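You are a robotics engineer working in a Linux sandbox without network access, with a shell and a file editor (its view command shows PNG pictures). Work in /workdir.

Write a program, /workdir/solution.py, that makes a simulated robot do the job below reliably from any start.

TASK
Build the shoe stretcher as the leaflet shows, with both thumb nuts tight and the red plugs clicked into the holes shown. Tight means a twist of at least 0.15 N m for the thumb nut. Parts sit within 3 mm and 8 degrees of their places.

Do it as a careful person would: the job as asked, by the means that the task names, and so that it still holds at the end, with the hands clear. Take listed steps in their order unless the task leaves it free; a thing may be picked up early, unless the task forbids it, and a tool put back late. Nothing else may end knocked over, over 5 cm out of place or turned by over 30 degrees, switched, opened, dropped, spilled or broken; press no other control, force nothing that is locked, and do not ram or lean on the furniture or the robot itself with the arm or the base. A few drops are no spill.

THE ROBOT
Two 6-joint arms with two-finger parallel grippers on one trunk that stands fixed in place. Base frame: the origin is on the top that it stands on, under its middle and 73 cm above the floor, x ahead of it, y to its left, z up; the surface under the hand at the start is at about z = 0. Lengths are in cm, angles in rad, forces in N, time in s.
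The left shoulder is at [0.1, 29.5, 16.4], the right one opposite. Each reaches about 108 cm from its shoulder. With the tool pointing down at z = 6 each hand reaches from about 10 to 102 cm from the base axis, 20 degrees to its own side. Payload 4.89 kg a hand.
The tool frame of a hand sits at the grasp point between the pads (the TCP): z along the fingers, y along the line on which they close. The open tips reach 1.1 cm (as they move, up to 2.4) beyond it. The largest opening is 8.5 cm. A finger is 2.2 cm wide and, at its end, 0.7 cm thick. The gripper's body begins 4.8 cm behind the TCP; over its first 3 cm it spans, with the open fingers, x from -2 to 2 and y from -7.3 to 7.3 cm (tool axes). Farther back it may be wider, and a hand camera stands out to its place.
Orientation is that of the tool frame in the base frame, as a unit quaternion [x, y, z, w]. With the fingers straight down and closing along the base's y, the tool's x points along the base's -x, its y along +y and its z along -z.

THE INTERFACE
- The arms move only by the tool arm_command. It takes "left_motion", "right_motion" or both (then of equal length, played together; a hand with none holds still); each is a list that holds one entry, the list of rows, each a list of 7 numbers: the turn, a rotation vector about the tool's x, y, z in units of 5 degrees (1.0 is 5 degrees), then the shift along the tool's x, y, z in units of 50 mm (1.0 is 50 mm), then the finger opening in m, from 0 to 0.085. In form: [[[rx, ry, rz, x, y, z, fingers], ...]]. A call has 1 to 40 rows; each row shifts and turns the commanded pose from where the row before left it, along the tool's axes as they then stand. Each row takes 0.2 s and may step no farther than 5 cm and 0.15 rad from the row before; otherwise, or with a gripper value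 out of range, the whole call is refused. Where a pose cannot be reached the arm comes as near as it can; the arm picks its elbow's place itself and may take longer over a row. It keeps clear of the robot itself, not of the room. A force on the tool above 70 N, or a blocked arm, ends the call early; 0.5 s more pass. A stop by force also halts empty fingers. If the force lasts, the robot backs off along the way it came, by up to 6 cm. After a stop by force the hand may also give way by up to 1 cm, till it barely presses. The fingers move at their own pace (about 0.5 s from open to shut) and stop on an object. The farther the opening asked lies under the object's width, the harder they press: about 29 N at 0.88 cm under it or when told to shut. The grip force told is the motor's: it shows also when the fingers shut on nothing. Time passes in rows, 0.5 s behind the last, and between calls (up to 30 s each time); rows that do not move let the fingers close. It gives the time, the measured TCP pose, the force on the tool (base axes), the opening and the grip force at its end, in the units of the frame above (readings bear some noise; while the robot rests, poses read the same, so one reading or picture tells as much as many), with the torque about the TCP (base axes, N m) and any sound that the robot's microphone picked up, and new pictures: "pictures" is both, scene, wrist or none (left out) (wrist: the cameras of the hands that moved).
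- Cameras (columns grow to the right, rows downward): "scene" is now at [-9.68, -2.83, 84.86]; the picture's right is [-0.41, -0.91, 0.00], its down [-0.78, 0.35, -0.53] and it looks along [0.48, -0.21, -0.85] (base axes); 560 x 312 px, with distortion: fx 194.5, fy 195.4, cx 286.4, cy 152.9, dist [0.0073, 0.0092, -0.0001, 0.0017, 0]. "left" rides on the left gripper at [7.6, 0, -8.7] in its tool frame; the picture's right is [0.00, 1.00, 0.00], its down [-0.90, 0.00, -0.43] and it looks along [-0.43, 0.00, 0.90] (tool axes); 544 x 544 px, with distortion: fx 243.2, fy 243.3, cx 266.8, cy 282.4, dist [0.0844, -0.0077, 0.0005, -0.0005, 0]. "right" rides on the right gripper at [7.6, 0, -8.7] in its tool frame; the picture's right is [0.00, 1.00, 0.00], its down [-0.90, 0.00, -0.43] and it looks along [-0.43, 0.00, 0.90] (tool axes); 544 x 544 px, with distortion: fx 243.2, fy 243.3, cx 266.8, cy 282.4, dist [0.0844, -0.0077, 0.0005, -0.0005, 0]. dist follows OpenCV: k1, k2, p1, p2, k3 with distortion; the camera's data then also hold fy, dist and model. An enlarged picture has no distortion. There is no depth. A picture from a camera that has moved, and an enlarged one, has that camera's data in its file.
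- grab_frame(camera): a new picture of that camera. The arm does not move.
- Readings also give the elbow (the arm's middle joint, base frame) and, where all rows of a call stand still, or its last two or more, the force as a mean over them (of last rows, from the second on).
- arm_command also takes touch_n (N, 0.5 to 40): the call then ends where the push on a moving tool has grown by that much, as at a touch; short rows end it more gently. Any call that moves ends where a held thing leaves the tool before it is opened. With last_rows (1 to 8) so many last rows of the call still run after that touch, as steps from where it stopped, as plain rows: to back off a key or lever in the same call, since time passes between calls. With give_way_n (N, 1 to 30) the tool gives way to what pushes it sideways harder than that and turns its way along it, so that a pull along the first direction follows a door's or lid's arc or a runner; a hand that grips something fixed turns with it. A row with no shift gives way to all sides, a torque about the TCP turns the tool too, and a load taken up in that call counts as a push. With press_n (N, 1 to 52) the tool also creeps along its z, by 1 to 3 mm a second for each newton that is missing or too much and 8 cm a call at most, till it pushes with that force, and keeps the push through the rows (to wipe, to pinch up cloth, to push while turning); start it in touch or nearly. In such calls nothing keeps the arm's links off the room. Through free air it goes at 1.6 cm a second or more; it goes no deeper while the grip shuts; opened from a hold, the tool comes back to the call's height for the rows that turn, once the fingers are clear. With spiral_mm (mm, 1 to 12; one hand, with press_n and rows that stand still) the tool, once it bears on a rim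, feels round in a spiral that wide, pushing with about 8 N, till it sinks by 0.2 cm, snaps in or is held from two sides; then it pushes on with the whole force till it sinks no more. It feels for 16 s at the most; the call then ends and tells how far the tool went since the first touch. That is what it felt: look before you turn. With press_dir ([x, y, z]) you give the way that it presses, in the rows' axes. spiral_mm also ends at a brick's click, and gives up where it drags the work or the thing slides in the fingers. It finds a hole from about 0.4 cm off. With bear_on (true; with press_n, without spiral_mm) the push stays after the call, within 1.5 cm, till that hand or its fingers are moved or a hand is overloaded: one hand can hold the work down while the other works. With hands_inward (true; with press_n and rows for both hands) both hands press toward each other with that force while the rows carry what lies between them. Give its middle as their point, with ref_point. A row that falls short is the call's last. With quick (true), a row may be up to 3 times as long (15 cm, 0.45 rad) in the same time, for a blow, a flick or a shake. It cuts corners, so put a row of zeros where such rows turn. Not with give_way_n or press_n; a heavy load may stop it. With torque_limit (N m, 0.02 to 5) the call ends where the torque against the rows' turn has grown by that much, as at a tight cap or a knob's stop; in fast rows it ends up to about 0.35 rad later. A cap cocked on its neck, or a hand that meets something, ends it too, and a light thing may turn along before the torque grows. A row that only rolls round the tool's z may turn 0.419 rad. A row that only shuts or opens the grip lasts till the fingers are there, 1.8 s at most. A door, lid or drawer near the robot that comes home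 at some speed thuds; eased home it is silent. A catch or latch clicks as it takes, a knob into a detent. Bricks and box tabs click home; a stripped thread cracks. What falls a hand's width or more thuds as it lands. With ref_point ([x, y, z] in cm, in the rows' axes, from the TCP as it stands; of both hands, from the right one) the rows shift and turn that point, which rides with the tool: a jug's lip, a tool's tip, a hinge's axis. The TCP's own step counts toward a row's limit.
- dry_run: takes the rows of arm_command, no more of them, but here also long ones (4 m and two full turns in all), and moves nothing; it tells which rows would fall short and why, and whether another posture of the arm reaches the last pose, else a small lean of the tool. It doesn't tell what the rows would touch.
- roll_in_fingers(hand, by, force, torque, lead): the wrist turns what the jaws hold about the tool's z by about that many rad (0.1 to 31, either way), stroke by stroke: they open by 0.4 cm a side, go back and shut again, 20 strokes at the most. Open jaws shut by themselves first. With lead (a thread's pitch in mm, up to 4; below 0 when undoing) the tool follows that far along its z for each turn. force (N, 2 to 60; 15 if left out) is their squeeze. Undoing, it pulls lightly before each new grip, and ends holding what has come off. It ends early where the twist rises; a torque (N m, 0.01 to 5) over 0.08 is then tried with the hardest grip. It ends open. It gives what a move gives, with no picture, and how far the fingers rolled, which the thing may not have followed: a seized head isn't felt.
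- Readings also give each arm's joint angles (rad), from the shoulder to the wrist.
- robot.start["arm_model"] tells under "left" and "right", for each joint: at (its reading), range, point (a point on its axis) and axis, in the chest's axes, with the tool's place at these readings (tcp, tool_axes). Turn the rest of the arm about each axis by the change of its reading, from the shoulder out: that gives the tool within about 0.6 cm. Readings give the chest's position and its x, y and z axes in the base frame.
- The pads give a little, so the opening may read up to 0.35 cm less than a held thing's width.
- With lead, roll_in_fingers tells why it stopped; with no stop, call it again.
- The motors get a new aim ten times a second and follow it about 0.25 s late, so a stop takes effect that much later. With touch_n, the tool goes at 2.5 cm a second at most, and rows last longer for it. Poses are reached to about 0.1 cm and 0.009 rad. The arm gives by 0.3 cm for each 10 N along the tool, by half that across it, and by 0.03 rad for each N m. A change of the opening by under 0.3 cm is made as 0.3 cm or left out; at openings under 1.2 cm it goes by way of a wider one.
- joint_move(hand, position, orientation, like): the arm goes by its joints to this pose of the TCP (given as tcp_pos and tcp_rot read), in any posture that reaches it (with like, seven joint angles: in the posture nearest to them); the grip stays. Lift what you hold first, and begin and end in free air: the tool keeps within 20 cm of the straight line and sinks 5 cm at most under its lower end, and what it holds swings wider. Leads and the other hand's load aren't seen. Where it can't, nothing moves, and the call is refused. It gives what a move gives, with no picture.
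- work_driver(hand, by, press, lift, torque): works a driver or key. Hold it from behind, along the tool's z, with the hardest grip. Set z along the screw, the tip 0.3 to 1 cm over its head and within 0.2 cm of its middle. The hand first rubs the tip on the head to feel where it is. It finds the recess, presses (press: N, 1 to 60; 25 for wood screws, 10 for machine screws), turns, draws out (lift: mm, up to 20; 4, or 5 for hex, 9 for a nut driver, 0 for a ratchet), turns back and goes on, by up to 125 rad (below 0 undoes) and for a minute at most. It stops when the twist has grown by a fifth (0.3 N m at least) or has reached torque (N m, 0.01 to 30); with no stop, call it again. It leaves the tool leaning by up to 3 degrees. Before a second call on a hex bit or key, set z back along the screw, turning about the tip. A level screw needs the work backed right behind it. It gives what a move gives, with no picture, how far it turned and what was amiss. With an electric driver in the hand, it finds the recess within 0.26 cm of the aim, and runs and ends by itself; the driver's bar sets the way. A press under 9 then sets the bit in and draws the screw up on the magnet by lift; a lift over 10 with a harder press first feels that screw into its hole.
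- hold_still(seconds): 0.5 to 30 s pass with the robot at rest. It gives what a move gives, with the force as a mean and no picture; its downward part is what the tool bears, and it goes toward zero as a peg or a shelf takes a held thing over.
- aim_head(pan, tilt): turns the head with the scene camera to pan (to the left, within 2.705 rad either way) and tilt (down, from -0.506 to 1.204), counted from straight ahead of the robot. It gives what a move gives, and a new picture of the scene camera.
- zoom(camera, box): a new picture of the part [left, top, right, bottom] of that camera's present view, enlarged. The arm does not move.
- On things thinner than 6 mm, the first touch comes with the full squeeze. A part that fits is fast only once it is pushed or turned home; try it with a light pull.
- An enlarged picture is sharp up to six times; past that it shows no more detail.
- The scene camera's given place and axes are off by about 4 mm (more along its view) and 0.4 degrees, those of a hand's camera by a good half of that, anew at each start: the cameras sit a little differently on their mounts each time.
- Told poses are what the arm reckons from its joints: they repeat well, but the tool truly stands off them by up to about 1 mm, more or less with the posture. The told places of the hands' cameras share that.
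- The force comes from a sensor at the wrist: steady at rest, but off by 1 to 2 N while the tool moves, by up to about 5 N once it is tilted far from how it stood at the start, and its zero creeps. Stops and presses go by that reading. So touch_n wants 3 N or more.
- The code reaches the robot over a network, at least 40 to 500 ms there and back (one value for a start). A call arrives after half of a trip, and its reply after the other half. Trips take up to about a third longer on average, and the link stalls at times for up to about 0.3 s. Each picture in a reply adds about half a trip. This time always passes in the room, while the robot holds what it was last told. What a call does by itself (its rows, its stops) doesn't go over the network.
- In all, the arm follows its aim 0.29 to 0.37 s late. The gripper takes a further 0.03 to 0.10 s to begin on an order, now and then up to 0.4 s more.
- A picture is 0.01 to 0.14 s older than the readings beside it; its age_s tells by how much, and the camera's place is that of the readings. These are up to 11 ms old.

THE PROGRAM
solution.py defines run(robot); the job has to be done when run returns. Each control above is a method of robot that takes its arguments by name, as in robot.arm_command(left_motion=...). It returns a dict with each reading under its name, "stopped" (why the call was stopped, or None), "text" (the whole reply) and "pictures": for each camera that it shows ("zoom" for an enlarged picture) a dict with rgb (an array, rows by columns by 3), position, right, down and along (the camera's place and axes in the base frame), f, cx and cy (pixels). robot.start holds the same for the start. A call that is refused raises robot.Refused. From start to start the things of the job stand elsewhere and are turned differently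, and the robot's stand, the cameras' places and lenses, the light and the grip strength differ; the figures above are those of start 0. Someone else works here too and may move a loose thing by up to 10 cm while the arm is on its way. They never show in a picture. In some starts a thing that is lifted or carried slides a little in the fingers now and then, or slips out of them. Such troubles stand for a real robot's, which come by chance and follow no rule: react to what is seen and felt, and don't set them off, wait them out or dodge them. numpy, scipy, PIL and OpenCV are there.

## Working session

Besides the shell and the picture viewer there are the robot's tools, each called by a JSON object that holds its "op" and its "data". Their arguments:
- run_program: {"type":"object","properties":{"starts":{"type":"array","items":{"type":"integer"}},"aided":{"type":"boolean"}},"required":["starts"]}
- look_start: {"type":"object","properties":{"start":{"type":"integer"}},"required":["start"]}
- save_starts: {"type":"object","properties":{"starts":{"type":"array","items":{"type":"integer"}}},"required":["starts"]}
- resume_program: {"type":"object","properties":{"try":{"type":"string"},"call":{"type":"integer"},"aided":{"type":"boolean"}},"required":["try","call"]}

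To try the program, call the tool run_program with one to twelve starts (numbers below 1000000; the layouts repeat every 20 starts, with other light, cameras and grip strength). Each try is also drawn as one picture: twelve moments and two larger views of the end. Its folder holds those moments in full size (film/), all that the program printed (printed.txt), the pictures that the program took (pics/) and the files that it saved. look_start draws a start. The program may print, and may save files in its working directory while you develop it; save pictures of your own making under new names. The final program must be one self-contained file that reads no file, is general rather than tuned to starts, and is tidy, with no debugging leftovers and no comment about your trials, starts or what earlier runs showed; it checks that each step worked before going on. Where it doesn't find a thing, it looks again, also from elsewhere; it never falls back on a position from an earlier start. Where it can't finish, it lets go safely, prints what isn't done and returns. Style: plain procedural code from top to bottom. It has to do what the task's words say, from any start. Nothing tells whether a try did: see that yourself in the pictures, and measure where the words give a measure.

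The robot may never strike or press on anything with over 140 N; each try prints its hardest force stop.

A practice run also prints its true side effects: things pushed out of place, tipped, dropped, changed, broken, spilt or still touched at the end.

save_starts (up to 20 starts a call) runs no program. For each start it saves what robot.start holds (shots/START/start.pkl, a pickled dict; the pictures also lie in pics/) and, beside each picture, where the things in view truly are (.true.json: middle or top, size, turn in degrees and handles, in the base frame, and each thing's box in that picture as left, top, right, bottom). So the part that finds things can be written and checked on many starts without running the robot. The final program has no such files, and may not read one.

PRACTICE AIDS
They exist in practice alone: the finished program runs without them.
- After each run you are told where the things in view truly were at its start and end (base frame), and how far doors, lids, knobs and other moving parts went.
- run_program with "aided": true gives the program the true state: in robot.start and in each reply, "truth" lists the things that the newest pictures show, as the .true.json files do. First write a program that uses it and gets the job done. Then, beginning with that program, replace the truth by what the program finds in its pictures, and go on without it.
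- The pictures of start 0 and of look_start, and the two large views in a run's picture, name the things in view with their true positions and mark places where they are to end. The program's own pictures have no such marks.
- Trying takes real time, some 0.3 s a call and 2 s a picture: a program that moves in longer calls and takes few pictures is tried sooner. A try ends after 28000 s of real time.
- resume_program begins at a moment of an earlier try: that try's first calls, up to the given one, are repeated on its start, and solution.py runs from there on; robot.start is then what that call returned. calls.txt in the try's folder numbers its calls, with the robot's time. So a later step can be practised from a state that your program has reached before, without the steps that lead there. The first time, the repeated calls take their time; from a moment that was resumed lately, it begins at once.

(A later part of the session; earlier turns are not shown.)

```bash
cd /workdir && cat src/70_handling.py
```

```text
# ---------------------------------------------------------------- taking and setting down

STEEPEST = 1.15


def grip_on(name, yaw, pitch=0.0):
    """A tool pose on a part, and how far the fingertips reach past the spot that they grip."""
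    kind = kind_of(name)
    depth = kind.depth + 0.35 * abs(np.sin(pitch))
    return pointing_down(kind.contact, yaw, pitch) @ frame(UP * (depth - tip_reach(kind.width))), depth


def lean_of(pose):
    return np.arccos(np.clip(-pose[2, 2], -1, 1))


def strain(hand, pose):
    """How awkward a tool pose is for an arm."""
    return (lean_and_yaw(hand, pose)[1] / np.pi) ** 2 + lean_of(pose) ** 2


def tightness(space):
    """The cost of leaving only that much space around the gripper."""
    return 3 * max(0, 0.7 - space)


def usual_holds(name, pose):
    """The ways to hold a part by its usual sides: its pose as then counted, the tool's pose on it and so on."""
    kind = kind_of(name)
    for twin, yaw, pitch in product(twins(name, pose), kind.yaws, np.arange(-9, 10) * 0.26):
        grip, depth = grip_on(name, yaw, pitch)
        yield Record(pose=twin, grip=grip, contact=kind.contact, width=kind.width, depth=depth, pitch=pitch,
                     cost=0.6 * kind.yaws.index(yaw) + 4 * abs((twin @ grip)[2, 1]))


def fitting_holds(name, pose):
    """Those of the usual holds in which a part can be fitted."""
    return (hold for hold in usual_holds(name, pose) if abs(hold.pitch) <= kind_of(name).steepest)


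def odd_holds(name, pose):
    """The ways to hold a part from above by any two sides that face away from each other."""
    model, middle = model_of(name), apply(pose, model_of(name).skin.mean(0))
    points = np.vstack([model.skin, model.point, model.point])
    normals = np.vstack([model.skin_normal, model.n1, model.n2])
    for yaw, pitch, ahead in product(np.arange(24) * np.pi / 12, (0, 0.4, -0.4, 0.8, -0.8), (0, 0.7, -0.7)):
        axes = inv(pose) @ pointing_down(middle, yaw, pitch) @ frame([ahead, 0, 0])
        x, y, z = apply(inv(axes), points).T
        between, outward = np.abs(x) < 1, normals @ axes[:3, 1]
        low, high = y[between].min().round(1), y[between].max().round(1)
        sides = [z[between & (abs(y - end) < 0.2) & (sign * outward > 0.94)] for end, sign in [(low, -1), (high, 1)]]
        if high - low < 6.5 and all(map(len, sides)):
            top, bottom = max(map(min, sides)), min(map(max, sides))
            spot = axes @ frame([0, (low + high) / 2, min(top + 0.3, (top + bottom) / 2)])
            off_centre = norm(((pose @ spot)[:3, 3] - middle)[:2])
            if bottom > top - 0.2 and off_centre < 2:
                yield Record(pose=pose, grip=spot @ frame(UP * (0.7 - tip_reach(high - low))), contact=spot[:3, 3],
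                             width=high - low, depth=0.7,
                             cost=0.25 * (high - low) + off_centre + 20 * (1 - outward[between].max()))


def all_holds(name, pose):
    return chain(usual_holds(name, pose), odd_holds(name, pose))


def with_room(name, hold):
    """Raises a hold and narrows its opening until the gripper has room; tells whether that can be done."""
    lowest = hold.pose @ hold.grip
    outline = np.vstack([gripper_model(hold.width + spare, True).corners for spare in (0, 1.8)])
    floor = min(0.05, floor_gap(apply(lowest, outline)))
    for rise in np.array([0.05, 0.2, 0.35, 0.47]) - floor:
        depth = hold.depth + rise * lowest[2, 2]
        if rise > 1 or depth < 0.06:
            break
        spaces = [(room(above(lowest, rise), hold.width + spare, name), spare) for spare in (1.8, 1.1, 0.5)]
        if costs := [(1.8 - spare + tightness(space), spare) for space, spare in spaces if space > 0.02]:
            cost, spare = min(costs)
            hold.grip, hold.opening, hold.depth = inv(hold.pose) @ above(lowest, rise), hold.width + spare, depth
            hold.cost += cost + 2 * (rise + floor)
            return True
    return False


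def choose_hold(hand, name, pose, goals, holds):
    """The best of the holds on a part that also brings it to one of the goals, or None."""
    plans = []
    for hold in holds(name, pose):
        ends = [goal for goal in goals if max(lean_of(hold.pose @ hold.grip), lean_of(goal @ hold.grip)) < STEEPEST]
        if ends and with_room(name, hold):
            taking, ends = hold.pose @ hold.grip, sorted(ends, key=lambda goal: strain(hand, goal @ hold.grip))
            clear = (goal for goal in ends if keeps_clear(hand, goal @ hold.grip, hold.width + 0.6))
            if ends := list(islice(clear, 3)):
                hold.cost += strain(hand, taking) + 2 * lean_of(taking) ** 2 + 4 * lean_of(ends[0] @ hold.grip)
                hold.cost += 2 * sum(np.less(gap(taking, earlier), (1.5, 0.2)).all() for earlier in job.tried)
                plans.append((hold, ends))
    for hold, ends in sorted(plans, key=lambda plan: plan[0].cost)[:40]:
        if can_reach(hand, hold.pose @ hold.grip):
            for hold.goal in ends:
                if can_reach(hand, hold.pose @ hold.grip, above(hold.goal @ hold.grip, 0.8)):
                    return hold
    return None


def check_loads():
    """Checks that the held parts are still between the fingers; if not, notes where they fell."""
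    for hand, load in job.load.items():
        slipped = f"({hand} hand): the held thing left" in (job.reading["stopped"] or "")
        if load and (slipped or width(hand) < load.width - 0.5):
            job.last_seen[load.name], job.load[hand] = middle_of(load.name, held(hand)), None
            raise Trouble(f"the {load.name} is not in the fingers")


def held(hand):
    """The pose of the part that a hand holds."""
    return tool(hand) @ job.load[hand].pose


def look_in_hand(hand):
    """Measures how the held part sits in the fingers; it may have slid down or pivoted there."""
    load = job.load[hand]
    view = close_up(hand, load.name, held(hand), 0.8)
    pivot, best = flat(apply(view.tool, UP * 1.8), np.arctan2(-view.tool[0, 1], view.tool[1, 1])), (None, 0.0)
    for pitch in (0, 0.08, -0.08, 0.16, -0.16, 0.25, -0.25, 0.35, -0.35):
        start = pivot @ tipped(pitch) @ inv(pivot) @ held(hand)
        best = max(best, fit(model_of(load.name), start, [view], IN_HAND, pivot=pivot), key=lambda result: result[1])
        if best[1] > 0.65:
            break
    if best[1] < 0.35:
        raise Trouble(f"the {load.name} sits badly in the fingers")
    load.pose = inv(view.tool) @ best[0]


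def take(hand, name, goals, holds):
    """Grips a part so that it can be brought to one of the goals, and lifts it. Gives that goal.

    For a shallow hold the fingertips go down until they touch what the part lies on.
    """
    model, first = model_of(name), inspect(hand, name)
    hold = choose_hold(hand, name, job.poses[name], goals, holds)
    if not hold:
        raise Unreachable(f"the {hand} hand has no hold on the {name}")
    job.tried.append(taking := hold.pose @ hold.grip)
    job.opening[hand], fingers = hold.opening, gripper_model(hold.width).corners
    over = min(apply(hold.pose, model.corners)[:, 2].max() - apply(taking, fingers)[:, 2].min() + 0.7, 3.5)
    lower(hand, above(taking, over))
    second, pose = close_up(hand, name, hold.pose, 1.5), hold.pose
    if shade_match(second, model, pose, things(name))[1] > 0.25:
        score, pose = judge([first, second], name, pose, ANYHOW)
        if min(score, judge([second], name, pose, LYING, 0.15)[0]) < LIKELY:
            raise Trouble(f"the {name} has moved")
    pose = min(twins(name, level_off(name, pose)), key=lambda twin: gap(twin, hold.pose)[1])
    taking = above(pose @ hold.grip, max(0, 0.03 - floor_gap(apply(pose @ hold.grip, fingers))))
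    settle(hand, above(taking, over))
    if slide(hand, UP * (taking[2, 3] - tool(hand)[2, 3]), 0.5, touch_n=6) and gap(tool(hand), taking)[0] > 0.3:
        raise Trouble(f"the fingers met something at the {name}")
    if hold.depth < 0.17:
        sink(hand, 0.5)
    in_hand = inv(tool(hand)) @ pose
    in_hand[1, 3] -= apply(in_hand, hold.contact)[1]
    job.load[hand] = Record(name=name, pose=in_hand, width=hold.width, origin=job.poses.pop(name))
    set_fingers(hand, hold.width - 1.2)
    slide(hand, UP * 1.5, 0.4)
    lift(hand)
    look_in_hand(hand)
    return hold.goal


def carry(hand, pose):
    """Brings the held part to a pose in free air."""
    travel(hand, pose @ inv(job.load[hand].pose))


def let_go(hand, spare):
    """Opens the fingers and lifts the hand; a finger that lies under the part is drawn out first."""
    job.poses[job.load[hand].name], job.load[hand] = held(hand), None
    set_fingers(hand, width(hand) + spare)
    if abs(tool(hand)[2, 1]) > 0.3:
        slide(hand, -3 * tool(hand)[:3, 2], 0.5)
    lift(hand)


def set_down(hand, pose):
    """Lowers the held part until it rests, and lets go."""
    goal = pose @ inv(job.load[hand].pose)
    travel(hand, at_height(goal, TRAVEL_HEIGHT))
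    sink(hand, TRAVEL_HEIGHT - goal[2, 3] + 0.4)
    let_go(hand, 1.2)


def free_places(name, attitude):
    """Poses in which a part could rest on the board in that attitude, the roomiest first."""
    model = model_of(name)
    others = np.vstack([apply(pose, thing.skin) for thing, pose in things(name)[1:]])[:, :2]
    spots = [apply(job.board, [x, y, 0]) for x in (-7, -2, 3) for y in range(-26, 27, 4)]
    spots.sort(key=lambda spot: 0.1 * norm(spot - [32, 0, 0]) - min(norm(others - spot[:2], axis=1).min(), 12))
    for spot, yaw in product(spots[:6], np.arange(8) * np.pi / 4):
        pose = resting(name, flat(spot, yaw) @ attitude @ frame(-model.middle))
        if norm(apply(pose, model.corners)[:, None, :2] - others, axis=2).min() > 2:
            yield pose


def lay_out(hands, name, goals, turn_over):
    """Moves a part to a free spot: much as it lies, or turned over into the best rest that can be had.

    In an odd hold it may be let go short of that rest, to tip into it.
    """
    pose, ways = job.poses[name], [(all_holds, 0), (odd_holds, 0.58)]
    for hand in hands:
        park(hand)
    swings = [swing(pose[:3, :3] @ rest[2, :3] + 1e-4, UP) for rest in kind_of(name).rests]
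    for tilt, (holds, short), hand in product(swings if turn_over else sorted(swings, key=norm), ways, hands):
        attitude = frame(rotation=turn(unit(tilt) * max(0, norm(tilt) - short)) @ pose[:3, :3])
        places = list(free_places(name, attitude))
        if choose_hold(hand, name, pose, places, holds):
            handy = (place for place in places[:24] if choose_hold(hand, name, place, goals, fitting_holds))
            for choice in filter(None, [list(islice(handy, 10)), places]):
                with suppress(Unreachable):
                    set_down(hand, take(hand, name, choice, holds))
                    lose(name)
                    return
    raise Trouble(f"neither hand can take the {name}")


def pick_up(name, goals):
    """Takes a part so that it can be brought to one of the goals, laying it out first if need be. Gives the hand."""
    for turn_over in (False, True, True, True, True):
        hands = [nearer := nearer_hand(middle_of(name, pose_of(name))), other(nearer)]
        for hand in hands:
            with suppress(Unreachable):
                take(hand, name, goals, fitting_holds)
                return hand
        lay_out(hands, name, goals, turn_over)
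    raise Trouble(f"the {name} does not come to lie well")


def put_aside(hand):
    """Sets the held part down as it hangs in the fingers: on a free spot, or else where it came from."""
    load = job.load[hand]
    lift(hand)
    places = free_places(load.name, frame(rotation=held(hand)[:3, :3]))
    set_down(hand, next((pose for pose in places if can_reach(hand, pose @ inv(load.pose))), load.origin))


# ---------------------------------------------------------------- fitting parts to the stretcher

def locate(hand, point, others=()):
    """Measures the stretcher around a point of it. Gives the picture, or None if it does not show the stretcher."""
    view = photograph(hand, around(apply(pose_of("spindle"), point), 6.5))
    pose, quality = fit(job.stretcher, job.poses["spindle"], [view], RESTING, [*things("spindle"), *others], 0.8)
    if quality < 0.4:
        return None
    job.poses["spindle"] = level_off("spindle", pose)
    return view


def sight_seat(hand, seat, carrier):
    """Looks past the held part at its seat. Gives the seat's pose as the part that bears it tells it."""
    load, target = job.load[hand], job.poses["spindle"] @ seat
    hover = at_height(target @ inv(load.pose), TRAVEL_HEIGHT)
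    poses = [shifted(hover, (target[:3, 3] - apply(hover, [ahead, aside, 0])) * [1, 1, 0])
             for ahead in (6, 2) for aside in (5.5, -5.5)]
    for pose in islice((pose for pose in [*poses, hover] if can_reach(hand, pose)), 2):
        travel(hand, pose)
        blockers = [(model_of(load.name), held(hand))]
        if view := locate(hand, seat[:3, 3], blockers):
            spindle, base = job.poses["spindle"], job.seats.get(carrier, np.eye(4))
            blockers += [(model_of(name), spindle @ place) for name, place in job.seats.items() if name != carrier]
            seen, _ = fit(MODELS[carrier], spindle @ base, [view], [0.1, 0.1, 0.02, 0.005, 0.005, 0.015],
                          blockers + things("spindle"), 0.12)
            return level_off(carrier, seen) @ inv(base) @ seat
    raise Trouble("the stretcher is not where it was")


def align(hand, point, target):
    """Creeps until a point of the held part is straight over the target."""
    for _ in range(8):
        error = (target - apply(held(hand), point)) * [1, 1, 0]
        if norm(error) < 0.04:
            return
        creep(hand, error * 0.6)


def press(hand, forces, **options):
    """Presses straight down with one force after the other, until a click is heard."""
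    for force in forces:
        if not job.clicked:
            downward = [float(value) for value in -tool(hand)[2, :3]]
            command(hand, still_rows(hand, 5), press_n=force, press_dir=downward, **options)


def ease_down(hand, target):
    """Lowers the held part to a pose; held up, it feels for its hole or is turned out. Gives the height left."""
    kind = kind_of(job.load[hand].name)

    def height():
        return held(hand)[2, 3] - target[2, 3]

    sink(hand, height() + 0.2)
    if height() > kind.home and not kind.swerve:
        press(hand, [8], spiral_mm=4)
    for _ in range(3):
        if kind.swerve and kind.home < height() < kind.entry / 2:
            move(hand, above(held(hand), 0.3) @ flat([0, 0, 0], kind.swerve) @ inv(job.load[hand].pose))
            sink(hand, height() + 0.2)
    return height()


def put_on(hand, seat, carrier):
    """Brings the held part over its seat (a pose on the spindle) and lowers it on, as far as it goes freely."""
    load = job.load[hand]
    kind = kind_of(load.name)

    def awkward(twin):
        pose = job.poses["spindle"] @ twin @ inv(load.pose)
        return strain(hand, pose) + tightness(room(above(pose, 0.5), kind.width + 0.8))

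    for miss in [(0, 0), (0, 0), (0.15, 0), (-0.15, 0), (0, 0.15), (0, -0.15)]:
        chosen = next((twin for twin in sorted(twins(load.name, seat), key=awkward)
                       if can_reach(hand, above(job.poses["spindle"] @ twin @ inv(load.pose), 0.8))), None)
        if chosen is None:
            raise Trouble(f"the {hand} hand cannot reach the seat of the {load.name}")
        target = sight_seat(hand, chosen, carrier)
        carry(hand, above(target, kind.entry + 1.5))
        look_in_hand(hand)
        hover = above(target, kind.entry + 0.3 + 0.9 * np.sin(lean_of(tool(hand))))
        for _ in range(3):
            settle(hand, hover @ inv(load.pose))
            look_in_hand(hand)
            if gap(held(hand), hover)[1] < (0.06 if is_round(load.name) else 0.014):
                break
        align(hand, UP * kind.lead_in, target[:3, 3] + [*miss, 0])
        height = ease_down(hand, target)
        if height < kind.home:
            return
        slide(hand, UP * (kind.entry + 0.6 - height), 0.4)
    raise Trouble(f"the {load.name} does not go on")


def is_seated(name, seat, play):
    """Whether a part, as last seen, sits on its seat or at most play above it."""
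    pose = pose_of(name)
    pose = inv(pose_of("spindle") @ seat) @ pose
    x, y, z = middle_of(name, pose) - model_of(name).middle
    if is_round(name):
        straight = norm(swing(UP, pose[:3, 2])) < 0.2
    else:
        straight = min(norm(six(twin)[3:]) for twin in twins(name, pose)) < 0.1
    return straight and np.hypot(x, y) < 0.45 and -0.4 < z < play + 0.3


def install(name, seat, spare, play=0.0, forces=(), carrier="spindle"):
    """Fetches a part, lowers and presses it onto its seat and lets go, unless it is there already. Gives the hand."""
    if job.retries:
        lose(name)
        pose_of(name)
        inspect(hand := nearer_hand(apply(pose_of("spindle"), seat[:3, 3])), "spindle")
        if is_seated(name, seat, play):
            return hand
    job.clicked = False
    hand = pick_up(name, twins(name, job.poses["spindle"] @ seat))
    put_on(hand, seat, carrier)
    if forces and lean_of(tool(hand)) < 0.2:
        press(hand, forces)
        slide(hand, UP * 0.1, 0.1)
    let_go(hand, spare)
    return hand


def shows_seated(hand, name, seat, play):
    """Whether a picture from where the hand is shows a part on its seat, or at most play above it."""
    job.poses[name] = above(job.poses["spindle"] @ seat, play / 2)
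    view = locate(hand, middle_of(name, seat))
    if not view:
        return False
    score, job.poses[name] = judge([view], name, above(job.poses["spindle"] @ seat, play / 2), SEATED, 0.6)
    return score > LIKELY and is_seated(name, seat, play)


def check_seat(hand, name, seat, play=0.0):
    """Looks whether a part sits on its seat; where it does not seem to, again from other sides."""
    if not shows_seated(hand, name, seat, play):
        inspect(hand, "spindle")
        stops = islice(look_round(hand, name, job.poses["spindle"] @ seat), 3)
        if not any(shows_seated(hand, name, seat, play) for _ in stops):
            raise Trouble(f"the {name} does not sit in its place")


def press_on(hand, point, forces):
    """Presses on a point of the stretcher with shut fingers. Gives how far above it they stayed."""
    job.opening[hand] = 0.0
    poses = [job.poses["spindle"] @ pointing_down(point + UP * tip_reach(0), yaw) for yaw in np.arange(4) * np.pi / 2]
    pose = min(poses, key=lambda pose: strain(hand, pose) + tightness(room(above(pose, 0.8), 0.0)))
    lower(hand, above(pose, 1.5))
    sink(hand, 2)
    press(hand, forces)
    height = tool(hand)[2, 3] - pose[2, 3]
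    slide(hand, UP, 0.3)
    job.opening[hand] = 6.0
    lift(hand)
    return height
```

```bash
cd /workdir && cat src/80_task.py src/20_models.py
```

```text
# ---------------------------------------------------------------- the steps of the leaflet

PARTS = ["spindle", "left half", "right half", "plate", "nut 1", "nut 2", "heel", "plug 1", "plug 2", "plug 3"]
THREAD = 0.8


def find_parts():
    """The parts that are easiest to tell are searched for first, as each one found is left out after that."""
    survey(["plug 1", "plug 2", "plug 3", "spindle", "left half", "right half", "block", "heel", "plate",
            "nut 1", "nut 2"])
    for name in PARTS:
        pose_of(name)


def spindle_place():
    """Where on the board the stretcher has room to be built, toe to the right; None if it can stay where it is."""
    loose = np.vstack([apply(pose, model.skin) for model, pose in things("spindle")[1:]])
    footprint = np.vstack([box((BUTT_X, -3), (-1.6, 1.6), [0]), box((-2, TOE_X), (-4.4, 4.4), [0])])

    def cost(pose):
        x, y, _ = apply(inv(pose), loose).T
        space = min(np.hypot(np.maximum(abs(x - middle) - length, 0), np.maximum(abs(y) - wide, 0)).min()
                    for middle, length, wide in [(5.5, 8, 4.4), (5, 2, 6.5), (-9.2, 2.5, 4.5), (-16, 2.3, 3.5)])
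        overhang = (np.abs(apply(inv(job.board) @ pose, footprint)[:, :2]) - job.board_size).max()
        askew = wrap(yaw_of(pose) - yaw_of(job.board) + np.pi / 2)
        return (2 * max(0, 1.8 - space) ** 2 + 5 * max(0, overhang + 1) + 4 * askew ** 2 + 5000 * (1 - pose[2, 2])
                + 0.01 * (pose[0, 3] - 30) ** 2 + 0.003 * (pose[1, 3] + 4) ** 2)

    places = [job.board @ flat([x, y, BOARD_TOP], askew - np.pi / 2)
              for x in np.arange(-10, 8, 1.0) for y in np.arange(-16, 17, 1.5) for askew in np.arange(-3, 4) * 0.12]
    best = min(places, key=cost)
    return None if cost(job.poses["spindle"]) < cost(best) + 1.5 else best


def lay_spindle():
    if job.retries:
        lose("spindle")
        find("spindle")
    goal = spindle_place()
    if goal is not None:
        hand = pick_up("spindle", [goal])
        carry(hand, shifted(held(hand), (middle_of("spindle", goal) - middle_of("spindle", held(hand))) * [1, 1, 0]))
        set_down(hand, goal)
        job.poses["spindle"] = goal
        inspect(hand, "spindle")
        if gap(job.poses["spindle"], goal)[0] > 2:
            raise Trouble("the spindle is not where it was to be laid")


def fit_half(name, side):
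    """The toe is turned out by a hair on the way down, so that it clears the brass wedge."""
    seat = frame([0, side * STUD_Y, SEAT])
    hand = install(name, seat @ flat([0, 0, 0], side * 0.009), 0.35)
    if press_on(hand, apply(seat, [5.6, side * 0.2, TOE_TOP]), [12]) > 0.28:
        raise Trouble(f"the {name} does not go down onto its front pin")
    check_seat(hand, name, seat)
    add_to_stretcher(name, seat)


def fit_plate():
    seat = frame([0, 0, SEAT + HUMP])
    check_seat(install("plate", seat, 0.8), "plate", seat)
    add_to_stretcher("plate", seat)


def hold_knob():
    """The left hand grips the spindle's knob, leaning away from the studs."""
    inspect("left", "spindle")
    poses = [job.poses["spindle"] @ pointing_down(KNOB, yaw, pitch) @ frame([0, 0, 0.6 - tip_reach(3)])
             for yaw, pitch in [(0, 0.4), (np.pi, -0.5), (0, 0.25), (np.pi, -0.3), (np.pi, 0)]]
    grip = next((pose for pose in poses if room(pose, 4.4, "spindle") > 0.2 and can_reach("left", pose)), None)
    if grip is None:
        raise Trouble("the knob cannot be held")
    job.opening["left"] = 4.4
    lower("left", above(grip, 3))
    settle("left", above(grip, 3))
    if slide("left", -UP * 3, 0.5, touch_n=6):
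        raise Trouble("the fingers met something at the knob")
    set_fingers("left", 2.2)
    if not 2.5 < width("left") < 3.4:
        raise Trouble("the knob is not in the fingers")


def run_down():
    """The right hand rolls the nut between its fingers until that stops turning."""
    for _ in range(6):
        job.reading = job.robot.roll_in_fingers(hand="right", by=31, force=15, torque=0.25, lead=1.0)
        if "twist" in (job.reading["stopped"] or ""):
            return
    raise Trouble("the nut does not come to a stop")


def twist_tight():
    """The right hand twists the nut on in small steps until its wrist feels well over the twist that is asked."""
    set_fingers("right", 1.1)
    for _ in range(12):
        command("right", rows_along("right", [np.eye(4), flat([0, 0, 0], 0.035)]) + still_rows("right", 3))
        if job.reading["right_wrist_torque"][2] > 0.23:
            return
    raise Trouble("the nut does not get tight")


def fit_nut(name, side):
    """Starts a nut on its stud; the right hand tightens it while the left one holds the knob."""
    seat = frame([0, side * STUD_Y, SEAT + HUMP + PLATE_THICK])
    check_seat(install(name, seat, 0.9, THREAD), name, seat, THREAD)
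    hold_knob()
    grip, _ = grip_on(name, 0)
    poses = [twin @ grip for twin in twins(name, job.poses["spindle"] @ seat)]
    seated = min(poses, key=lambda pose: strain("right", pose) + tightness(room(pose, 3.3, name)))
    job.opening["right"] = 3.3
    travel("right", at_height(seated, TRAVEL_HEIGHT))
    if not shows_seated("right", name, seat, THREAD):
        raise Trouble(f"{name} is not to be seen on its stud")
    pose = shifted(seated, job.poses[name][:3, 3] - (seated @ inv(grip))[:3, 3])
    settle("right", above(pose, 1.5))
    if slide("right", -UP * 1.5, 0.5, touch_n=6):
        raise Trouble(f"the fingers met something at {name}")
    run_down()
    slide("right", UP * ((job.poses["spindle"] @ seat @ grip)[2, 3] - tool("right")[2, 3]), 0.3, touch_n=6)
    twist_tight()
    for hand, opening in [("right", 3.3), ("left", 4.4)]:
        set_fingers(hand, opening)
        lift(hand)
    check_seat("right", name, seat)
    add_to_stretcher(name, seat)


def fit_heel():
    seat = frame([HEEL_PIN_X, 0, SEAT])
    check_seat(install("heel", seat, 1.2, forces=[10]), "heel", seat)
    add_to_stretcher("heel", seat)


def fit_plug(name, side, number):
    """A plug is pushed home in the grip; where the hand leans or that fails, with the fingertips."""
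    x, y = PLUG_HOLES[number]
    seat, play, forces = frame([x, side * (STUD_Y + y), SEAT + TOE_TOP]), 0.6, (10, 20, 30, 40, 50)
    hand = install(name, seat, 0.9, play, forces, "left half" if side > 0 else "right half")
    if not job.clicked:
        check_seat(hand, name, seat, play)
        press_on(hand, apply(seat, [0, 0, 1.34]), forces)
    if not job.clicked:
        raise Trouble(f"{name} does not click in")
    check_seat(hand, name, seat, play / 2)
    add_to_stretcher(name, seat)


def clear_hands():
    """Sets down what the hands hold, lets go and lifts them clear."""
    for hand in HANDS:
        with suppress(Exception):
            if job.load[hand]:
                put_aside(hand)
        with suppress(Exception):
            if job.load[hand]:
                sink(hand, tool(hand)[2, 3])
                let_go(hand, 1.2)
        if job.reading[hand + "_grasp_force"] > 5:
            set_fingers(hand, width(hand) + 0.9)
        lift(hand)


def attempt(step, *details):
    """Does a step, starting it afresh after a trouble."""
    for retries in range(8):
        job.retries = retries
        try:
            return step(*details)
        except Exception as trouble:
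            print(f"{step.__name__}: {trouble}")
            clear_hands()
    raise Trouble(f"{step.__name__} failed again and again")


def begin(robot):
    job.robot, job.reading, job.clicked = robot, robot.start, False
    job.opening, job.load = dict.fromkeys(HANDS, 8.5), dict.fromkeys(HANDS)
    job.cast, job.camera_error = {}, dict.fromkeys(HANDS, np.eye(4))
    job.mount = {hand: inv(tool(hand)) @ told_camera(robot.start["pictures"][hand]) for hand in HANDS}
    job.arm_base = {hand: np.array(robot.start["arm_model"][hand]["point"][0][:2]) for hand in HANDS}
    job.poses, job.last_seen, job.tried, job.seats, job.stretcher = {}, {}, [], {}, MODELS["spindle"]
    for hand in HANDS:
        move(hand, at_height(tool(hand), 38), pointing_down([42, SIDE[hand] * 27, 38]))


def run(robot):
    begin(robot)
    try:
        for hand in ("right", "left"):
            attempt(tune_camera, hand)
        attempt(find_parts)
        marks = attempt(read_leaflet)
        attempt(lay_spindle)
        attempt(fit_half, "left half", 1)
        attempt(fit_half, "right half", -1)
        attempt(fit_plate)
        attempt(fit_nut, "nut 1", 1)
        attempt(fit_nut, "nut 2", -1)
        attempt(fit_heel)
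        for number, mark in enumerate(marks, 1):
            attempt(fit_plug, f"plug {number}", *mark)
        print("The stretcher is built.")
    except Trouble as trouble:
        print(f"Stopped, as {trouble}. Not fitted: {', '.join(name for name in PARTS[1:] if name not in job.seats)}.")
    for hand in HANDS:
        move(hand, *route(hand, tool(hand), rest_pose(hand)))


# ---------------------------------------------------------------- the parts (cm)

BOARD_TOP = 1.0
STUD_Y, STUD_TOP = 2.1, 5.9
HEEL_PIN_X, HEEL_PIN_TOP = -9.2, 4.4
TOE_X, BUTT_X = 13.5, -18.3
KNOB = np.array([-16.3, 0, 1.56])
SEAT = 0.38
HUMP, TOE_TOP, PLATE_THICK = 4.2, 2.6, 0.3
PLUG_HOLES = [(5.8, 0.5), (8.4, 0.0), (10.9, -0.6)]
PLUG_PIN = 0.9


def spindle_model():
    """Origin between the studs at foot level, x toward the toe."""
    solids = []
    for side in (1, -1):
        solids += [(lathe([(0.3, 0.29), (5.75, 0.3), (STUD_TOP, 0.2)], (0, side * STUD_Y, 0)), GREY, 1),
                   (lathe([(0.3, 0.3), (0.82, 0.3), (1.07, 0.15)], (7, side * 2, 0)), GREY, 1)]
    return shape(solids + [
        (lathe([(2.5, 0.35), (4.2, 0.35), (HEEL_PIN_TOP, 0.23)], (HEEL_PIN_X, 0, 0)), GREY, 1),
        (box((-1.36, 1.36), (-3.09, 3.09), (0, 0.3)), GREY, 1),
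        (box((6.13, 7.89), (-2.8, 2.8), (0, 0.3)), GREY, 1),
        (box((-7.62, 6.13), (-0.45, 0.45), (0, 0.3)), GREY, 1),
        (box((-10.79, -7.62), (-0.59, 0.59), (0, 2.5)), GREY, 1),
        (box((6.23, 9.17), (-0.39, 0.39), (0.49, 2.27)), BRASS, 1),
        (lathe([(-14.48, 0.36), (6.23, 0.36)], (0, 0, KNOB[2]), True), GREY, 0.3),
        (lathe([(-18.25, 0.94), (-17.56, 1.55), (-15.06, 1.4), (-14.48, 0.5)], (0, 0, KNOB[2]), True), GREY, 0.5)])


def half_model(side):
    """Origin at the foot of the stud hole, x toward the toe; side is 1 for the left half, -1 for the right."""
    def loft(sections):
        points = []
        for x, outer, top in sections:
            wide, tall = min(1, (outer + 1.6) / 2), min(1, top / TOE_TOP)
            points += [(x, side * y, z) for y, z in [
                (-1.6, 0), (-1.6, top - 0.1), (-1.5, top), (outer - 0.55 * wide, top),
                (outer - 0.17 * wide, top - 0.42 * tall), (outer, top - 1.21 * tall), (outer, 0.89 * tall),
                (outer - 0.23 * wide, 0)]]
        return np.array(points), WOOD, 0.5

    rear = loft([(-2, 1.47, 4), (-1.6, 1.52, HUMP), (2.03, 2.03, HUMP), (4.43, 2.3, TOE_TOP)])
    toe = loft([(4.43, 2.3, TOE_TOP), (6.78, 2.32, TOE_TOP), (9.11, 1.99, TOE_TOP), (11.31, 1.21, TOE_TOP),
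                (12.65, 0.32, 2.31), (13.49, -0.69, 1.54)])
    plug_holes = [((x, side * y, TOE_TOP), 0.29, 1) for x, y in PLUG_HOLES]
    return shape([rear, toe], [((0, 0, HUMP), 0.35, 1), *plug_holes])


def heel_model():
    """Origin at the foot of the hole, x toward the flat face."""
    points = list(lathe([(4.1, 0.42)], sides=8))
    for z, r, front in [(0, 2.4, 2.1), (0.42, 2.6, 2.39), (2.22, 2.6, 2.39), (3.32, 2.46, 2.22), (3.9, 2.19, 2.02)]:
        points += [(-0.2 - r * np.sin(a), r * np.cos(a), z) for a in np.linspace(0, np.pi, 13)]
        points += [(x, side * y, z) for x, y in [(front - 0.2, r), (front, r - 0.2)] for side in (1, -1)]
    arch = [cut(np.array(points), *plane) for plane in [(UP, 2.2), ([0, 1, 0], 0.7), ([0, -1, 0], 0.7)]]
    return shape([(piece, WOOD, 0.5) for piece in arch], [((0, 0, 4.1), 0.4, 1), ((0, 0, 2.2), 0.4, -1)])


def plate_model():
    ends = np.vstack([lathe([(0, 1.4), (PLATE_THICK, 1.4)], (0, side * 1.94, 0)) for side in (1, -1)])
    return shape([(ends, BRASS, 1)], [((0, side * STUD_Y, PLATE_THICK), 0.37, 1) for side in (1, -1)])


def nut_model():
    """Origin under the hub."""
    disc, hub = lathe([(0.44, 1.16), (1.4, 1.16)], sides=36), lathe([(0, 0.65), (0.44, 0.65)])
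    return shape([(disc, GREY, 1), (hub, GREY, 1)], [((0, 0, 1.4), 0.33, 1), ((0, 0, 0), 0.33, -1)])


def plug_model():
    """Origin under the head."""
    return shape([(lathe([(0, 0.85), (0.73, 0.85), (1.12, 0.66), (1.34, 0.31)], sides=28), RED, 1),
                  (lathe([(-PLUG_PIN, 0.25), (0, 0.25)]), RED, 0.2)])


MODELS = {"spindle": spindle_model(), "left half": half_model(1), "right half": half_model(-1), "heel": heel_model(),
          "plate": plate_model(), "nut": nut_model(), "plug": plug_model(),
          "block": shape([(box((-7, 7), (-2.5, 2.5), (0, 1.8)), WOOD, 1)])}
LEAFLET = obstacle([np.array([(x, y, z) for x, z in [(0, 0), (15.3, 26.5), (19.3, 0)] for y in (-21.5, 21.5)])])
DRAWING = np.array([4.0, -15.0, 7.0])


def tip_reach(opening):
    """How far the fingertips stand beyond the TCP."""
    return np.interp(opening, [0, 2, 3.5, 5, 6.5, 8.5], [2.41, 2.44, 2.32, 2.14, 1.82, 1.12])


@cache
def gripper_model(opening, with_camera=False):
    """Palm, pads and links of a gripper, in the tool frame."""
    tip, inner = tip_reach(opening), opening / 2
    solids = [box((-3.8, 3.8), (-4.5, 4.5), (-16, -7.5)), box((-1.6, 1.6), (-4.5, 4.5), (-7.5, -5.2))]
    for mirror in ([1, 1, 1], [1, -1, 1]):
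        solids.append(box((-1.1, 1.1), (inner, inner + 0.72), (tip - 3.8, tip)) * mirror)
        solids.append(np.vstack([box((-0.9, 0.9), (inner + 0.3, inner + 1.3), [tip - 0.8]),
                                 box((-1.4, 1.4), (inner + 0.3, inner + 2.8), [tip - 4.4]),
                                 box((-2, 2), (0.3 + inner / 2, 4.8 + inner / 2), [-5.5])]) * mirror)
    return obstacle(solids + [box((4, 10.5), (-3, 3), (-12, -7))] * with_camera)
```

```bash
cd /workdir && cat src/60_parts.py
```

```text
# ---------------------------------------------------------------- keeping track of the parts

def tipped(pitch, roll=0.0):
    return frame(rotation=turn([0, pitch, 0]) @ turn([roll, 0, 0]))


def tilts(pitches, rolls=(0,)):
    return [tipped(pitch, roll) for pitch, roll in product(pitches, rolls)]


def half_kind(side):
    return Record(width=3.9, contact=(4.9, side * 0.35, 1.9), depth=0.65, yaws=(0, np.pi), steepest=0.3,
                  symmetry=1, turns=48, level=BOARD_TOP,
                  rests=[*tilts([0], [0, side * np.pi / 2, -side * np.pi / 2]), tipped(0.17, np.pi)],
                  tilts=tilts(np.linspace(-0.36, 0.36, 5), np.arange(-7, 9) * np.pi / 8),
                  lead_in=0.0, entry=STUD_TOP - SEAT, home=1.1, swerve=side * 0.018)


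# Gripping: the width between the fingers, the spot that they grip, how far the tips reach past it, the tool's yaws
#   and how far it may lean on the part.
# Searching: how many turns about its axis leave the part the same, in how many steps of a turn it is searched for,
#   how high its lowest point lies at first, how it can rest on the board (best first), how it may lie on other parts.
# Fitting: the height of the spot that enters first, the heights over the seat at which that spot meets its
#   counterpart and at which the part may be let go, and by how much it is turned out to pass the brass wedge.
KINDS = {
    "spindle": Record(width=0.72, contact=(-4.5, 0, 1.56), depth=0.96, yaws=(0, np.pi), steepest=0.55,
                      symmetry=1, turns=96, level=BOARD_TOP, rests=tilts([0], [0, 1.45, -1.45]),
                      tilts=tilts([-0.1, 0, 0.1], np.arange(-5, 6) * np.pi / 8)),
    "left half": half_kind(1),
    "right half": half_kind(-1),
    "plate": Record(width=2.8, contact=(0, 0, 0.15), depth=0.5, yaws=(np.pi / 2,), steepest=0.3,
                    symmetry=2, turns=24, level=1.7, rests=tilts([0]),
                    tilts=tilts(np.arange(-3, 5) * np.pi / 8, np.arange(6) * 0.28),
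                    lead_in=0.0, entry=STUD_TOP - SEAT - HUMP, home=0.7, swerve=0),
    "nut": Record(width=2.3, contact=(0, 0, 0.95), depth=0.4, yaws=(0,), steepest=0.3,
                  symmetry=12, turns=18, level=BOARD_TOP, rests=tilts([0, 0.73, np.pi / 2, np.pi]),
                  tilts=tilts(np.linspace(0, np.pi, 11)),
                  lead_in=0.0, entry=STUD_TOP - SEAT - HUMP - PLATE_THICK, home=0.78, swerve=0),
    "heel": Record(width=5.2, contact=(-0.2, 0, 2.4), depth=0.8, yaws=(0, np.pi), steepest=0.55,
                   symmetry=1, turns=18, level=BOARD_TOP,
                   rests=tilts([0, np.pi / 2]) + tilts([0], [np.pi / 2, -np.pi / 2, np.pi]),
                   tilts=tilts(np.arange(-3, 4) * 0.45, np.arange(-6, 8) * np.pi / 7),
                   lead_in=2.2, entry=HEEL_PIN_TOP - SEAT, home=0.3, swerve=0),
    "plug": Record(width=1.7, contact=(0, 0, 0.5), depth=0.28, yaws=(0,), steepest=0.55,
                   symmetry=12, turns=18, level=1.9, rests=tilts([0.98, np.pi / 2, 2.05, np.pi]),
                   tilts=tilts(np.linspace(0, np.pi, 11)),
                   lead_in=-PLUG_PIN, entry=PLUG_PIN, home=0.62, swerve=0),
    "block": Record(symmetry=2, turns=48, level=BOARD_TOP)}
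RESTING = [1, 1, 0.015, 0.015, 0.015, 0.2]
LYING = [1, 1, 0.2, 0.02, 0.02, 0.2]
ANYHOW = [1, 1, 0.6, 0.2, 0.2, 0.3]
SEATED = [0.1, 0.1, 0.4, 0.04, 0.04, 0.05]
IN_HAND = [0.15, 0.1, 0.7, 0.03, 0.06, 0.08]
HEIGHTS = range(7)
LIKELY, SURE = 0.33, 0.42
LOOKOUTS = [(42, 27, 30, 0), (39, 16, 33, 0), (38, 40, 24, 0.6), (30, 14, 24, -0.8)]


def kind_of(name):
    return KINDS[name.rstrip(" 0123456789")]


def model_of(name):
    return job.stretcher if name == "spindle" else MODELS[name.rstrip(" 0123456789")]


def is_round(name):
    return kind_of(name).symmetry > 2


def things(*left_out):
    """Models and poses of all that is known to stand about, the leaflet first."""
    parts = [(model_of(name), pose) for name, pose in job.poses.items() if name not in left_out]
    return [(LEAFLET, job.leaflet), *parts]


def add_to_stretcher(name, seat):
    """From now on the part is seen and avoided as one with the spindle."""
    whole, part = job.stretcher, model_of(name)
    job.stretcher = shape(whole.solids + [(apply(seat, points), *looks) for points, *looks in part.solids],
                          whole.holes + [(apply(seat, centre), *size) for centre, *size in part.holes])
    job.seats[name] = seat
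    del job.poses[name]


def lose(name):
    """From now on the part has to be searched for, first near where it was."""
    if name in job.poses:
        job.last_seen[name] = middle_of(name, job.poses.pop(name))


def twins(name, pose):
    """The poses in which a part looks and fits the same."""
    count = kind_of(name).symmetry
    return [pose @ flat([0, 0, 0], 2 * np.pi * k / count) for k in range(count)]


def middle_of(name, pose):
    return apply(pose, model_of(name).middle)


def nearer_hand(point):
    return HANDS[int(point[1] < 0)]


def resting(name, pose, level=BOARD_TOP):
    """A pose lowered or raised until the part's lowest point lies at that level."""
    return above(pose, level - apply(pose, model_of(name).corners)[:, 2].min())


def level_off(name, pose):
    """Takes the small errors out of the pose of a part that stands level, and turns a tipped round part to suit."""
    centre, axis = middle_of(name, pose), pose[:3, 2]
    if abs(axis[2]) > np.cos(0.2 if is_round(name) else 0.07):
        pose = frame(centre, turn(swing(axis, UP * np.sign(axis[2])))) @ frame(-centre) @ pose
    elif is_round(name):
        pose = pose @ flat([0, 0, 0], np.arctan2(-pose[2, 1], -pose[2, 0]))
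    return resting(name, pose) if gap(pose, resting(name, pose))[0] < 0.25 else pose


def room(pose, opening, *left_out):
    """How far a gripper at that pose stays from the parts about."""
    gripper, depths = gripper_model(opening, True), [-10.0]
    for model, place in things(*left_out)[1:]:
        points = apply(inv(pose) @ place, np.vstack([model.point, model.skin]))
        points, corners = points[norm(points, axis=1) < 18], apply(inv(place) @ pose, gripper.corners)
        if len(points):
            depths += [depth_in(planes, points).max() for planes in gripper.planes]
            depths += [depth_in(planes, corners).max() for planes in model.planes]
    return -max(depths)


def close_up(hand, name, pose, margin=1.0):
    return photograph(hand, around(apply(pose, model_of(name).corners), margin))


def judge(views, name, pose, spread, reach=0.9, others=()):
    """Fits a part to pictures. Gives a score from 0 to 1 for how surely they show it, and its pose."""
    model, known = model_of(name), [*things(name), *others]
    pose, quality = fit(model, pose, views, spread, known, reach)
    match, seen = np.transpose([shade_match(view, model, pose, known) for view in views])
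    return quality * np.sqrt(match @ seen / max(seen.sum(), len(views) / 2)), pose


def search(views, name, attitudes, levels, spread, near=None, each=6):
    """Where pictures may show a part, near a point or anywhere about the board: (score, pose), best first.

    So many guesses are followed up for each attitude.
    """
    kind = kind_of(name)
    groups = [[resting(name, flat([0, 0, 0], 2 * np.pi * k / kind.turns) @ attitude, level) for level in levels
               for k in range(kind.turns // (kind.symmetry if abs(attitude[2, 2]) > 0.99 else 1))]
              for attitude in attitudes]
    centre, extent = (job.board[:3, 3] + [3, 0, 0], job.board_size + [12, 15]) if near is None else (near, [3.0, 3.0])
    found = guesses(views, things(name), model_of(name), groups, centre, np.divide(extent, CELL).astype(int), each)
    found = [(0.0, cover, pose) for cover, pose in found]
    for kept in (len(found), len(found) // 12 + 2, 2):
        judged = [(cover, *judge(views, name, pose, spread)) for _, cover, pose in found[:kept]]
        found = best_first([(score * np.sqrt(cover), cover, pose) for cover, score, pose in judged] + found[kept:])
    return [(score, pose) for score, _, pose in found]


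def distinct(name, found, places):
    """Those of the found poses that are not yet among the places; each is added to them."""
    for score, pose in found:
        if score > 0.08 and all(norm(middle_of(name, pose) - place) > 2.5 for place in places):
            places.append(middle_of(name, pose))
            yield pose


def pick_out(views, name):
    """Searches the hands' present wide pictures for a part that stands as at first, and notes where it is."""
    upright = name, [np.eye(4)], [kind_of(name).level], LYING
    found, view = max(((search([view], *upright), view) for view in views),
                      key=lambda result: result[0][0][0] if result[0] else 0)
    for rough in islice(distinct(name, found, []), 3):
        for score, pose in search([close_up(view.hand, name, rough, 2.5)], *upright, middle_of(name, rough))[:1]:
            if score > SURE:
                job.poses[name] = resting(name, level_off(name, pose), kind_of(name).level)
                return


def lookout(hand, x, y, height, yaw):
    return pointing_down([x, SIDE[hand] * y, height], SIDE[hand] * yaw, -0.3)


def survey(names):
    """Finds the board, the leaflet and as many of the parts as both hands see from over the board."""
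    views, job.poses = [], {}
    for hand in HANDS:
        move(hand, *route(hand, tool(hand), lookout(hand, *LOOKOUTS[0])))
    for hand in HANDS:
        travel(hand, lookout(hand, *LOOKOUTS[job.retries % 2]))
        views.append(photograph(hand))
    job.board, job.board_size = find_board(views)
    job.leaflet = find_leaflet(views)
    for name in names:
        pick_out(views, name)


def viewpoint(hand, point, turn_by, slant, pitch=0.0):
    """A tool pose that looks at a point from near."""
    pose = facing(hand, point, 21, easy_yaw(hand, point) + turn_by, slant, pitch)
    return at_height(pose, max(pose[2, 3], TRAVEL_HEIGHT))


def look_round(hand, name, pose):
    """Brings a hand's camera to one clear view of a part after another; yields the hand at each."""
    point, sights = middle_of(name, pose), []
    park(other(hand))
    for slant, turn_by in product((0, 0.45, -0.3, 0.65), (0, 1.2, -1.2, 2.4, -2.4)):
        goal = viewpoint(hand, point, turn_by, slant)
        eye = (goal @ job.mount[hand])[:3, 3]
        sight = unit(eye - point)
        if all(sight @ earlier < 0.93 for earlier in sights) and not any(
                hidden(apply(inv(place), [point + sight]), apply(inv(place), eye), model)[0]
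                for model, place in things(name)) and can_reach(hand, goal):
            travel(hand, goal)
            sights.append(sight)
            yield hand


def best_pose(views, name, point):
    """The score and pose of a part near a point; other attitudes are tried where none of its rests fits well."""
    kind, best = kind_of(name), (0.0, None)
    for attitudes, each in [([np.eye(4), *kind.rests], 16), (kind.tilts, 500 // len(kind.tilts))]:
        for score, pose in search(views, name, attitudes, HEIGHTS, ANYHOW, point, min(each, 16)):
            sunk = min(0, floor_gap(apply(pose, model_of(name).corners), -0.3) + 0.15)
            best = best_first([best, (score * np.exp(-(sunk / 0.35) ** 2), pose)])[0]
        if best[0] > 0.55:
            break
    return best


def make_out(name, rough):
    """Looks from three sides at a place where a part may lie in any way. Gives the best score and pose."""
    nearer = nearer_hand(point := middle_of(name, rough))
    stops = chain(look_round(nearer, name, rough), look_round(other(nearer), name, rough))
    views = [close_up(hand, name, rough, 2.5) for hand in islice(stops, 3)]
    return best_pose(views, name, point) if len(views) > 1 else (0.0, None)


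def take_stock(view):
    """Checks the known things against a wide picture, and searches it for those that are no longer in their places."""
    for name, pose in list(job.poses.items()):
        match, seen = shade_match(view, model_of(name), pose, things(name))
        if name == "spindle" and seen > 0.3:
            score, pose = judge([close_up(view.hand, name, pose)], name, pose, RESTING)
            if score > SURE:
                job.poses[name] = level_off(name, pose)
            else:
                pick_out([view], name)
        elif seen > 0.7 and match < 0.35:
            lose(name)
            pick_out([view], name)


def find(name):
    """Looks for a part until it is found: from over where it was last, then from other places."""
    places, tried = [(hand, lookout(hand, *numbers)) for numbers in LOOKOUTS for hand in HANDS], []
    if (last := job.last_seen.get(name)) is not None:
        places.sort(key=lambda place: norm(place[1][:2, 3] - last[:2]))
        over = np.clip(last + [10, 0, 0], [34, -36, 22], [44, 36, 22])
        places.insert(0, (nearer_hand(last), pointing_down(over, 0, -0.3)))
    best = LIKELY, None
    for hand, place in places:
        views = []
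        park(other(hand))
        for pose in (shifted(place, [0, aside, 0]) for aside in (6, -6)):
            if can_reach(hand, pose):
                travel(hand, pose)
                views.append(photograph(hand))
                take_stock(views[-1])
        found = search(views, name, [np.eye(4), *kind_of(name).rests], HEIGHTS, ANYHOW) if views else []
        for rough in islice(distinct(name, found, tried), 2):
            best = best_first([best, make_out(name, rough)])[0]
            if best[0] > SURE:
                break
        if best[0] > SURE:
            break
    if best[1] is None:
        raise Trouble(f"the {name} is nowhere to be seen")
    job.poses[name] = level_off(name, best[1])


def pose_of(name):
    if name not in job.poses:
        find(name)
    return job.poses[name]


def inspect(hand, name):
    """Measures a part from above, searching for it anew where it has moved. Gives the picture."""
    for _ in range(3):
        if not next(look_round(hand, name, pose_of(name)), None):
            raise Unreachable(f"the {hand} hand cannot look at the {name}")
        view = close_up(hand, name, job.poses[name], 2.0)
        score, pose = judge([view], name, job.poses[name], RESTING)
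        if score > LIKELY:
            job.poses[name] = level_off(name, pose)
            return view
        lose(name)
    raise Trouble(f"the {name} cannot be made out")


def tune_camera(hand):
    """Looks at the spindle from several sides to learn how the camera sits on the hand."""
    survey(["spindle"])
    if "spindle" not in job.poses:
        raise Trouble("the spindle is not in sight")
    pose, views = job.poses["spindle"], []
    park(other(hand))
    for angles in [(0.3, 0.1, 0), (0.9, 0.1, -0.4), (1.8, 0.2, 0), (0, 0.5, 0.35), (-0.9, 0.1, -0.4), (-1.8, 0.2, 0),
                   (-2.5, 0.2, 0), (2.5, 0.2, 0), (0, -0.2, -0.4), (1.2, 0.5, 0.3), (-1.2, 0.5, 0.3)]:
        goal = viewpoint(hand, apply(pose, [0, 0, 3]), *angles)
        if len(views) < 6 and room(goal, job.opening[hand]) > 1 and can_reach(hand, goal):
            travel(hand, goal)
            views.append(close_up(hand, "spindle", pose, 1.4))
    for reach in (1.1, 0.2):
        fits = [fit(job.stretcher, pose, [view], [1, 1, 0.4, 0.02, 0.02, 0.05], reach=reach) for view in views]
        sightings = [(view, seen) for view, (seen, quality) in zip(views, fits) if quality > 0.5]
        if len(sightings) < 4:
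            raise Trouble("the spindle was seen from too few sides")
        pose, misfit = calibrate(hand, sightings)
    if misfit > 4 + job.retries:
        job.camera_error[hand] = np.eye(4)
        raise Trouble("the views of the spindle do not agree")


def plug_marks(view):
    """The holes (side, number) that the leaflet's view from above marks red, if the picture shows that view."""
    sheet = np.dstack(np.meshgrid(np.arange(0, 16, 0.04), np.arange(-27, -3, 0.04), [0], indexing="ij"))
    pixels = project(view, apply(job.leaflet @ tipped(-np.pi / 3), sheet))
    ink = cv2.morphologyEx(sample(view.light, pixels), cv2.MORPH_BLACKHAT, np.ones((81, 81))) > 0.3
    wood, brass, red = (sample(view.shades[shade], pixels) for shade in (WOOD, BRASS, RED))
    holes = {(side, number): (x, side * (STUD_Y + y)) for side in (1, -1) for number, (x, y) in enumerate(PLUG_HOLES)}
    count, labels = cv2.connectedComponents(np.uint8(ink | (wood + brass + red > 0.5)))
    for label in range(1, count):
        points, marked = sheet[labels == label][:, :2], (labels == label) & (red > 0.5)
        if marked.sum() < 60 or not 6 < np.ptp(points[:, 1]) < 11:
            continue
        forward = np.linalg.svd(points - points.mean(0), full_matrices=False)[2][0]
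        forward *= np.sign((sheet[marked][:, :2].mean(0) - points.mean(0)) @ forward)
        axes = np.array([forward, [-forward[1], forward[0]]]).T
        low, high = (points @ axes).min(0), (points @ axes).max(0)
        _, _, sizes, centres = cv2.connectedComponentsWithStats(np.uint8(marked))
        dots = sample(np.float32(sheet[..., :2]), centres[1:][sizes[1:, 4] > 20]) @ axes
        dots = (dots - [high[0], (low[1] + high[1]) / 2]) * (TOE_X - BUTT_X) / (high[0] - low[0]) + [TOE_X, 0]
        marks = [hole for hole, place in holes.items() if norm(dots - place, axis=1).min() < 1.0]
        if len(marks) == len(dots) == 3:
            return sorted(marks, key=lambda hole: hole[1])
    return []


def read_leaflet():
    """Reads from the leaflet which holes take the three plugs."""
    target = apply(job.leaflet, DRAWING + [0, (0, -3, 3)[job.retries % 3], 0])
    for hand, distance, slant in [("right", 26, 0.96), ("right", 30, 0.8), ("left", 28, 0.9)]:
        park(other(hand))
        pose = facing(hand, target, distance, 0, slant, 0.7)
        if can_reach(hand, pose):
            travel(hand, pose)
            for margin in (8, 12):
                if marks := plug_marks(photograph(hand, around(target, margin))):
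                    return marks
    raise Trouble("the leaflet cannot be read")
```

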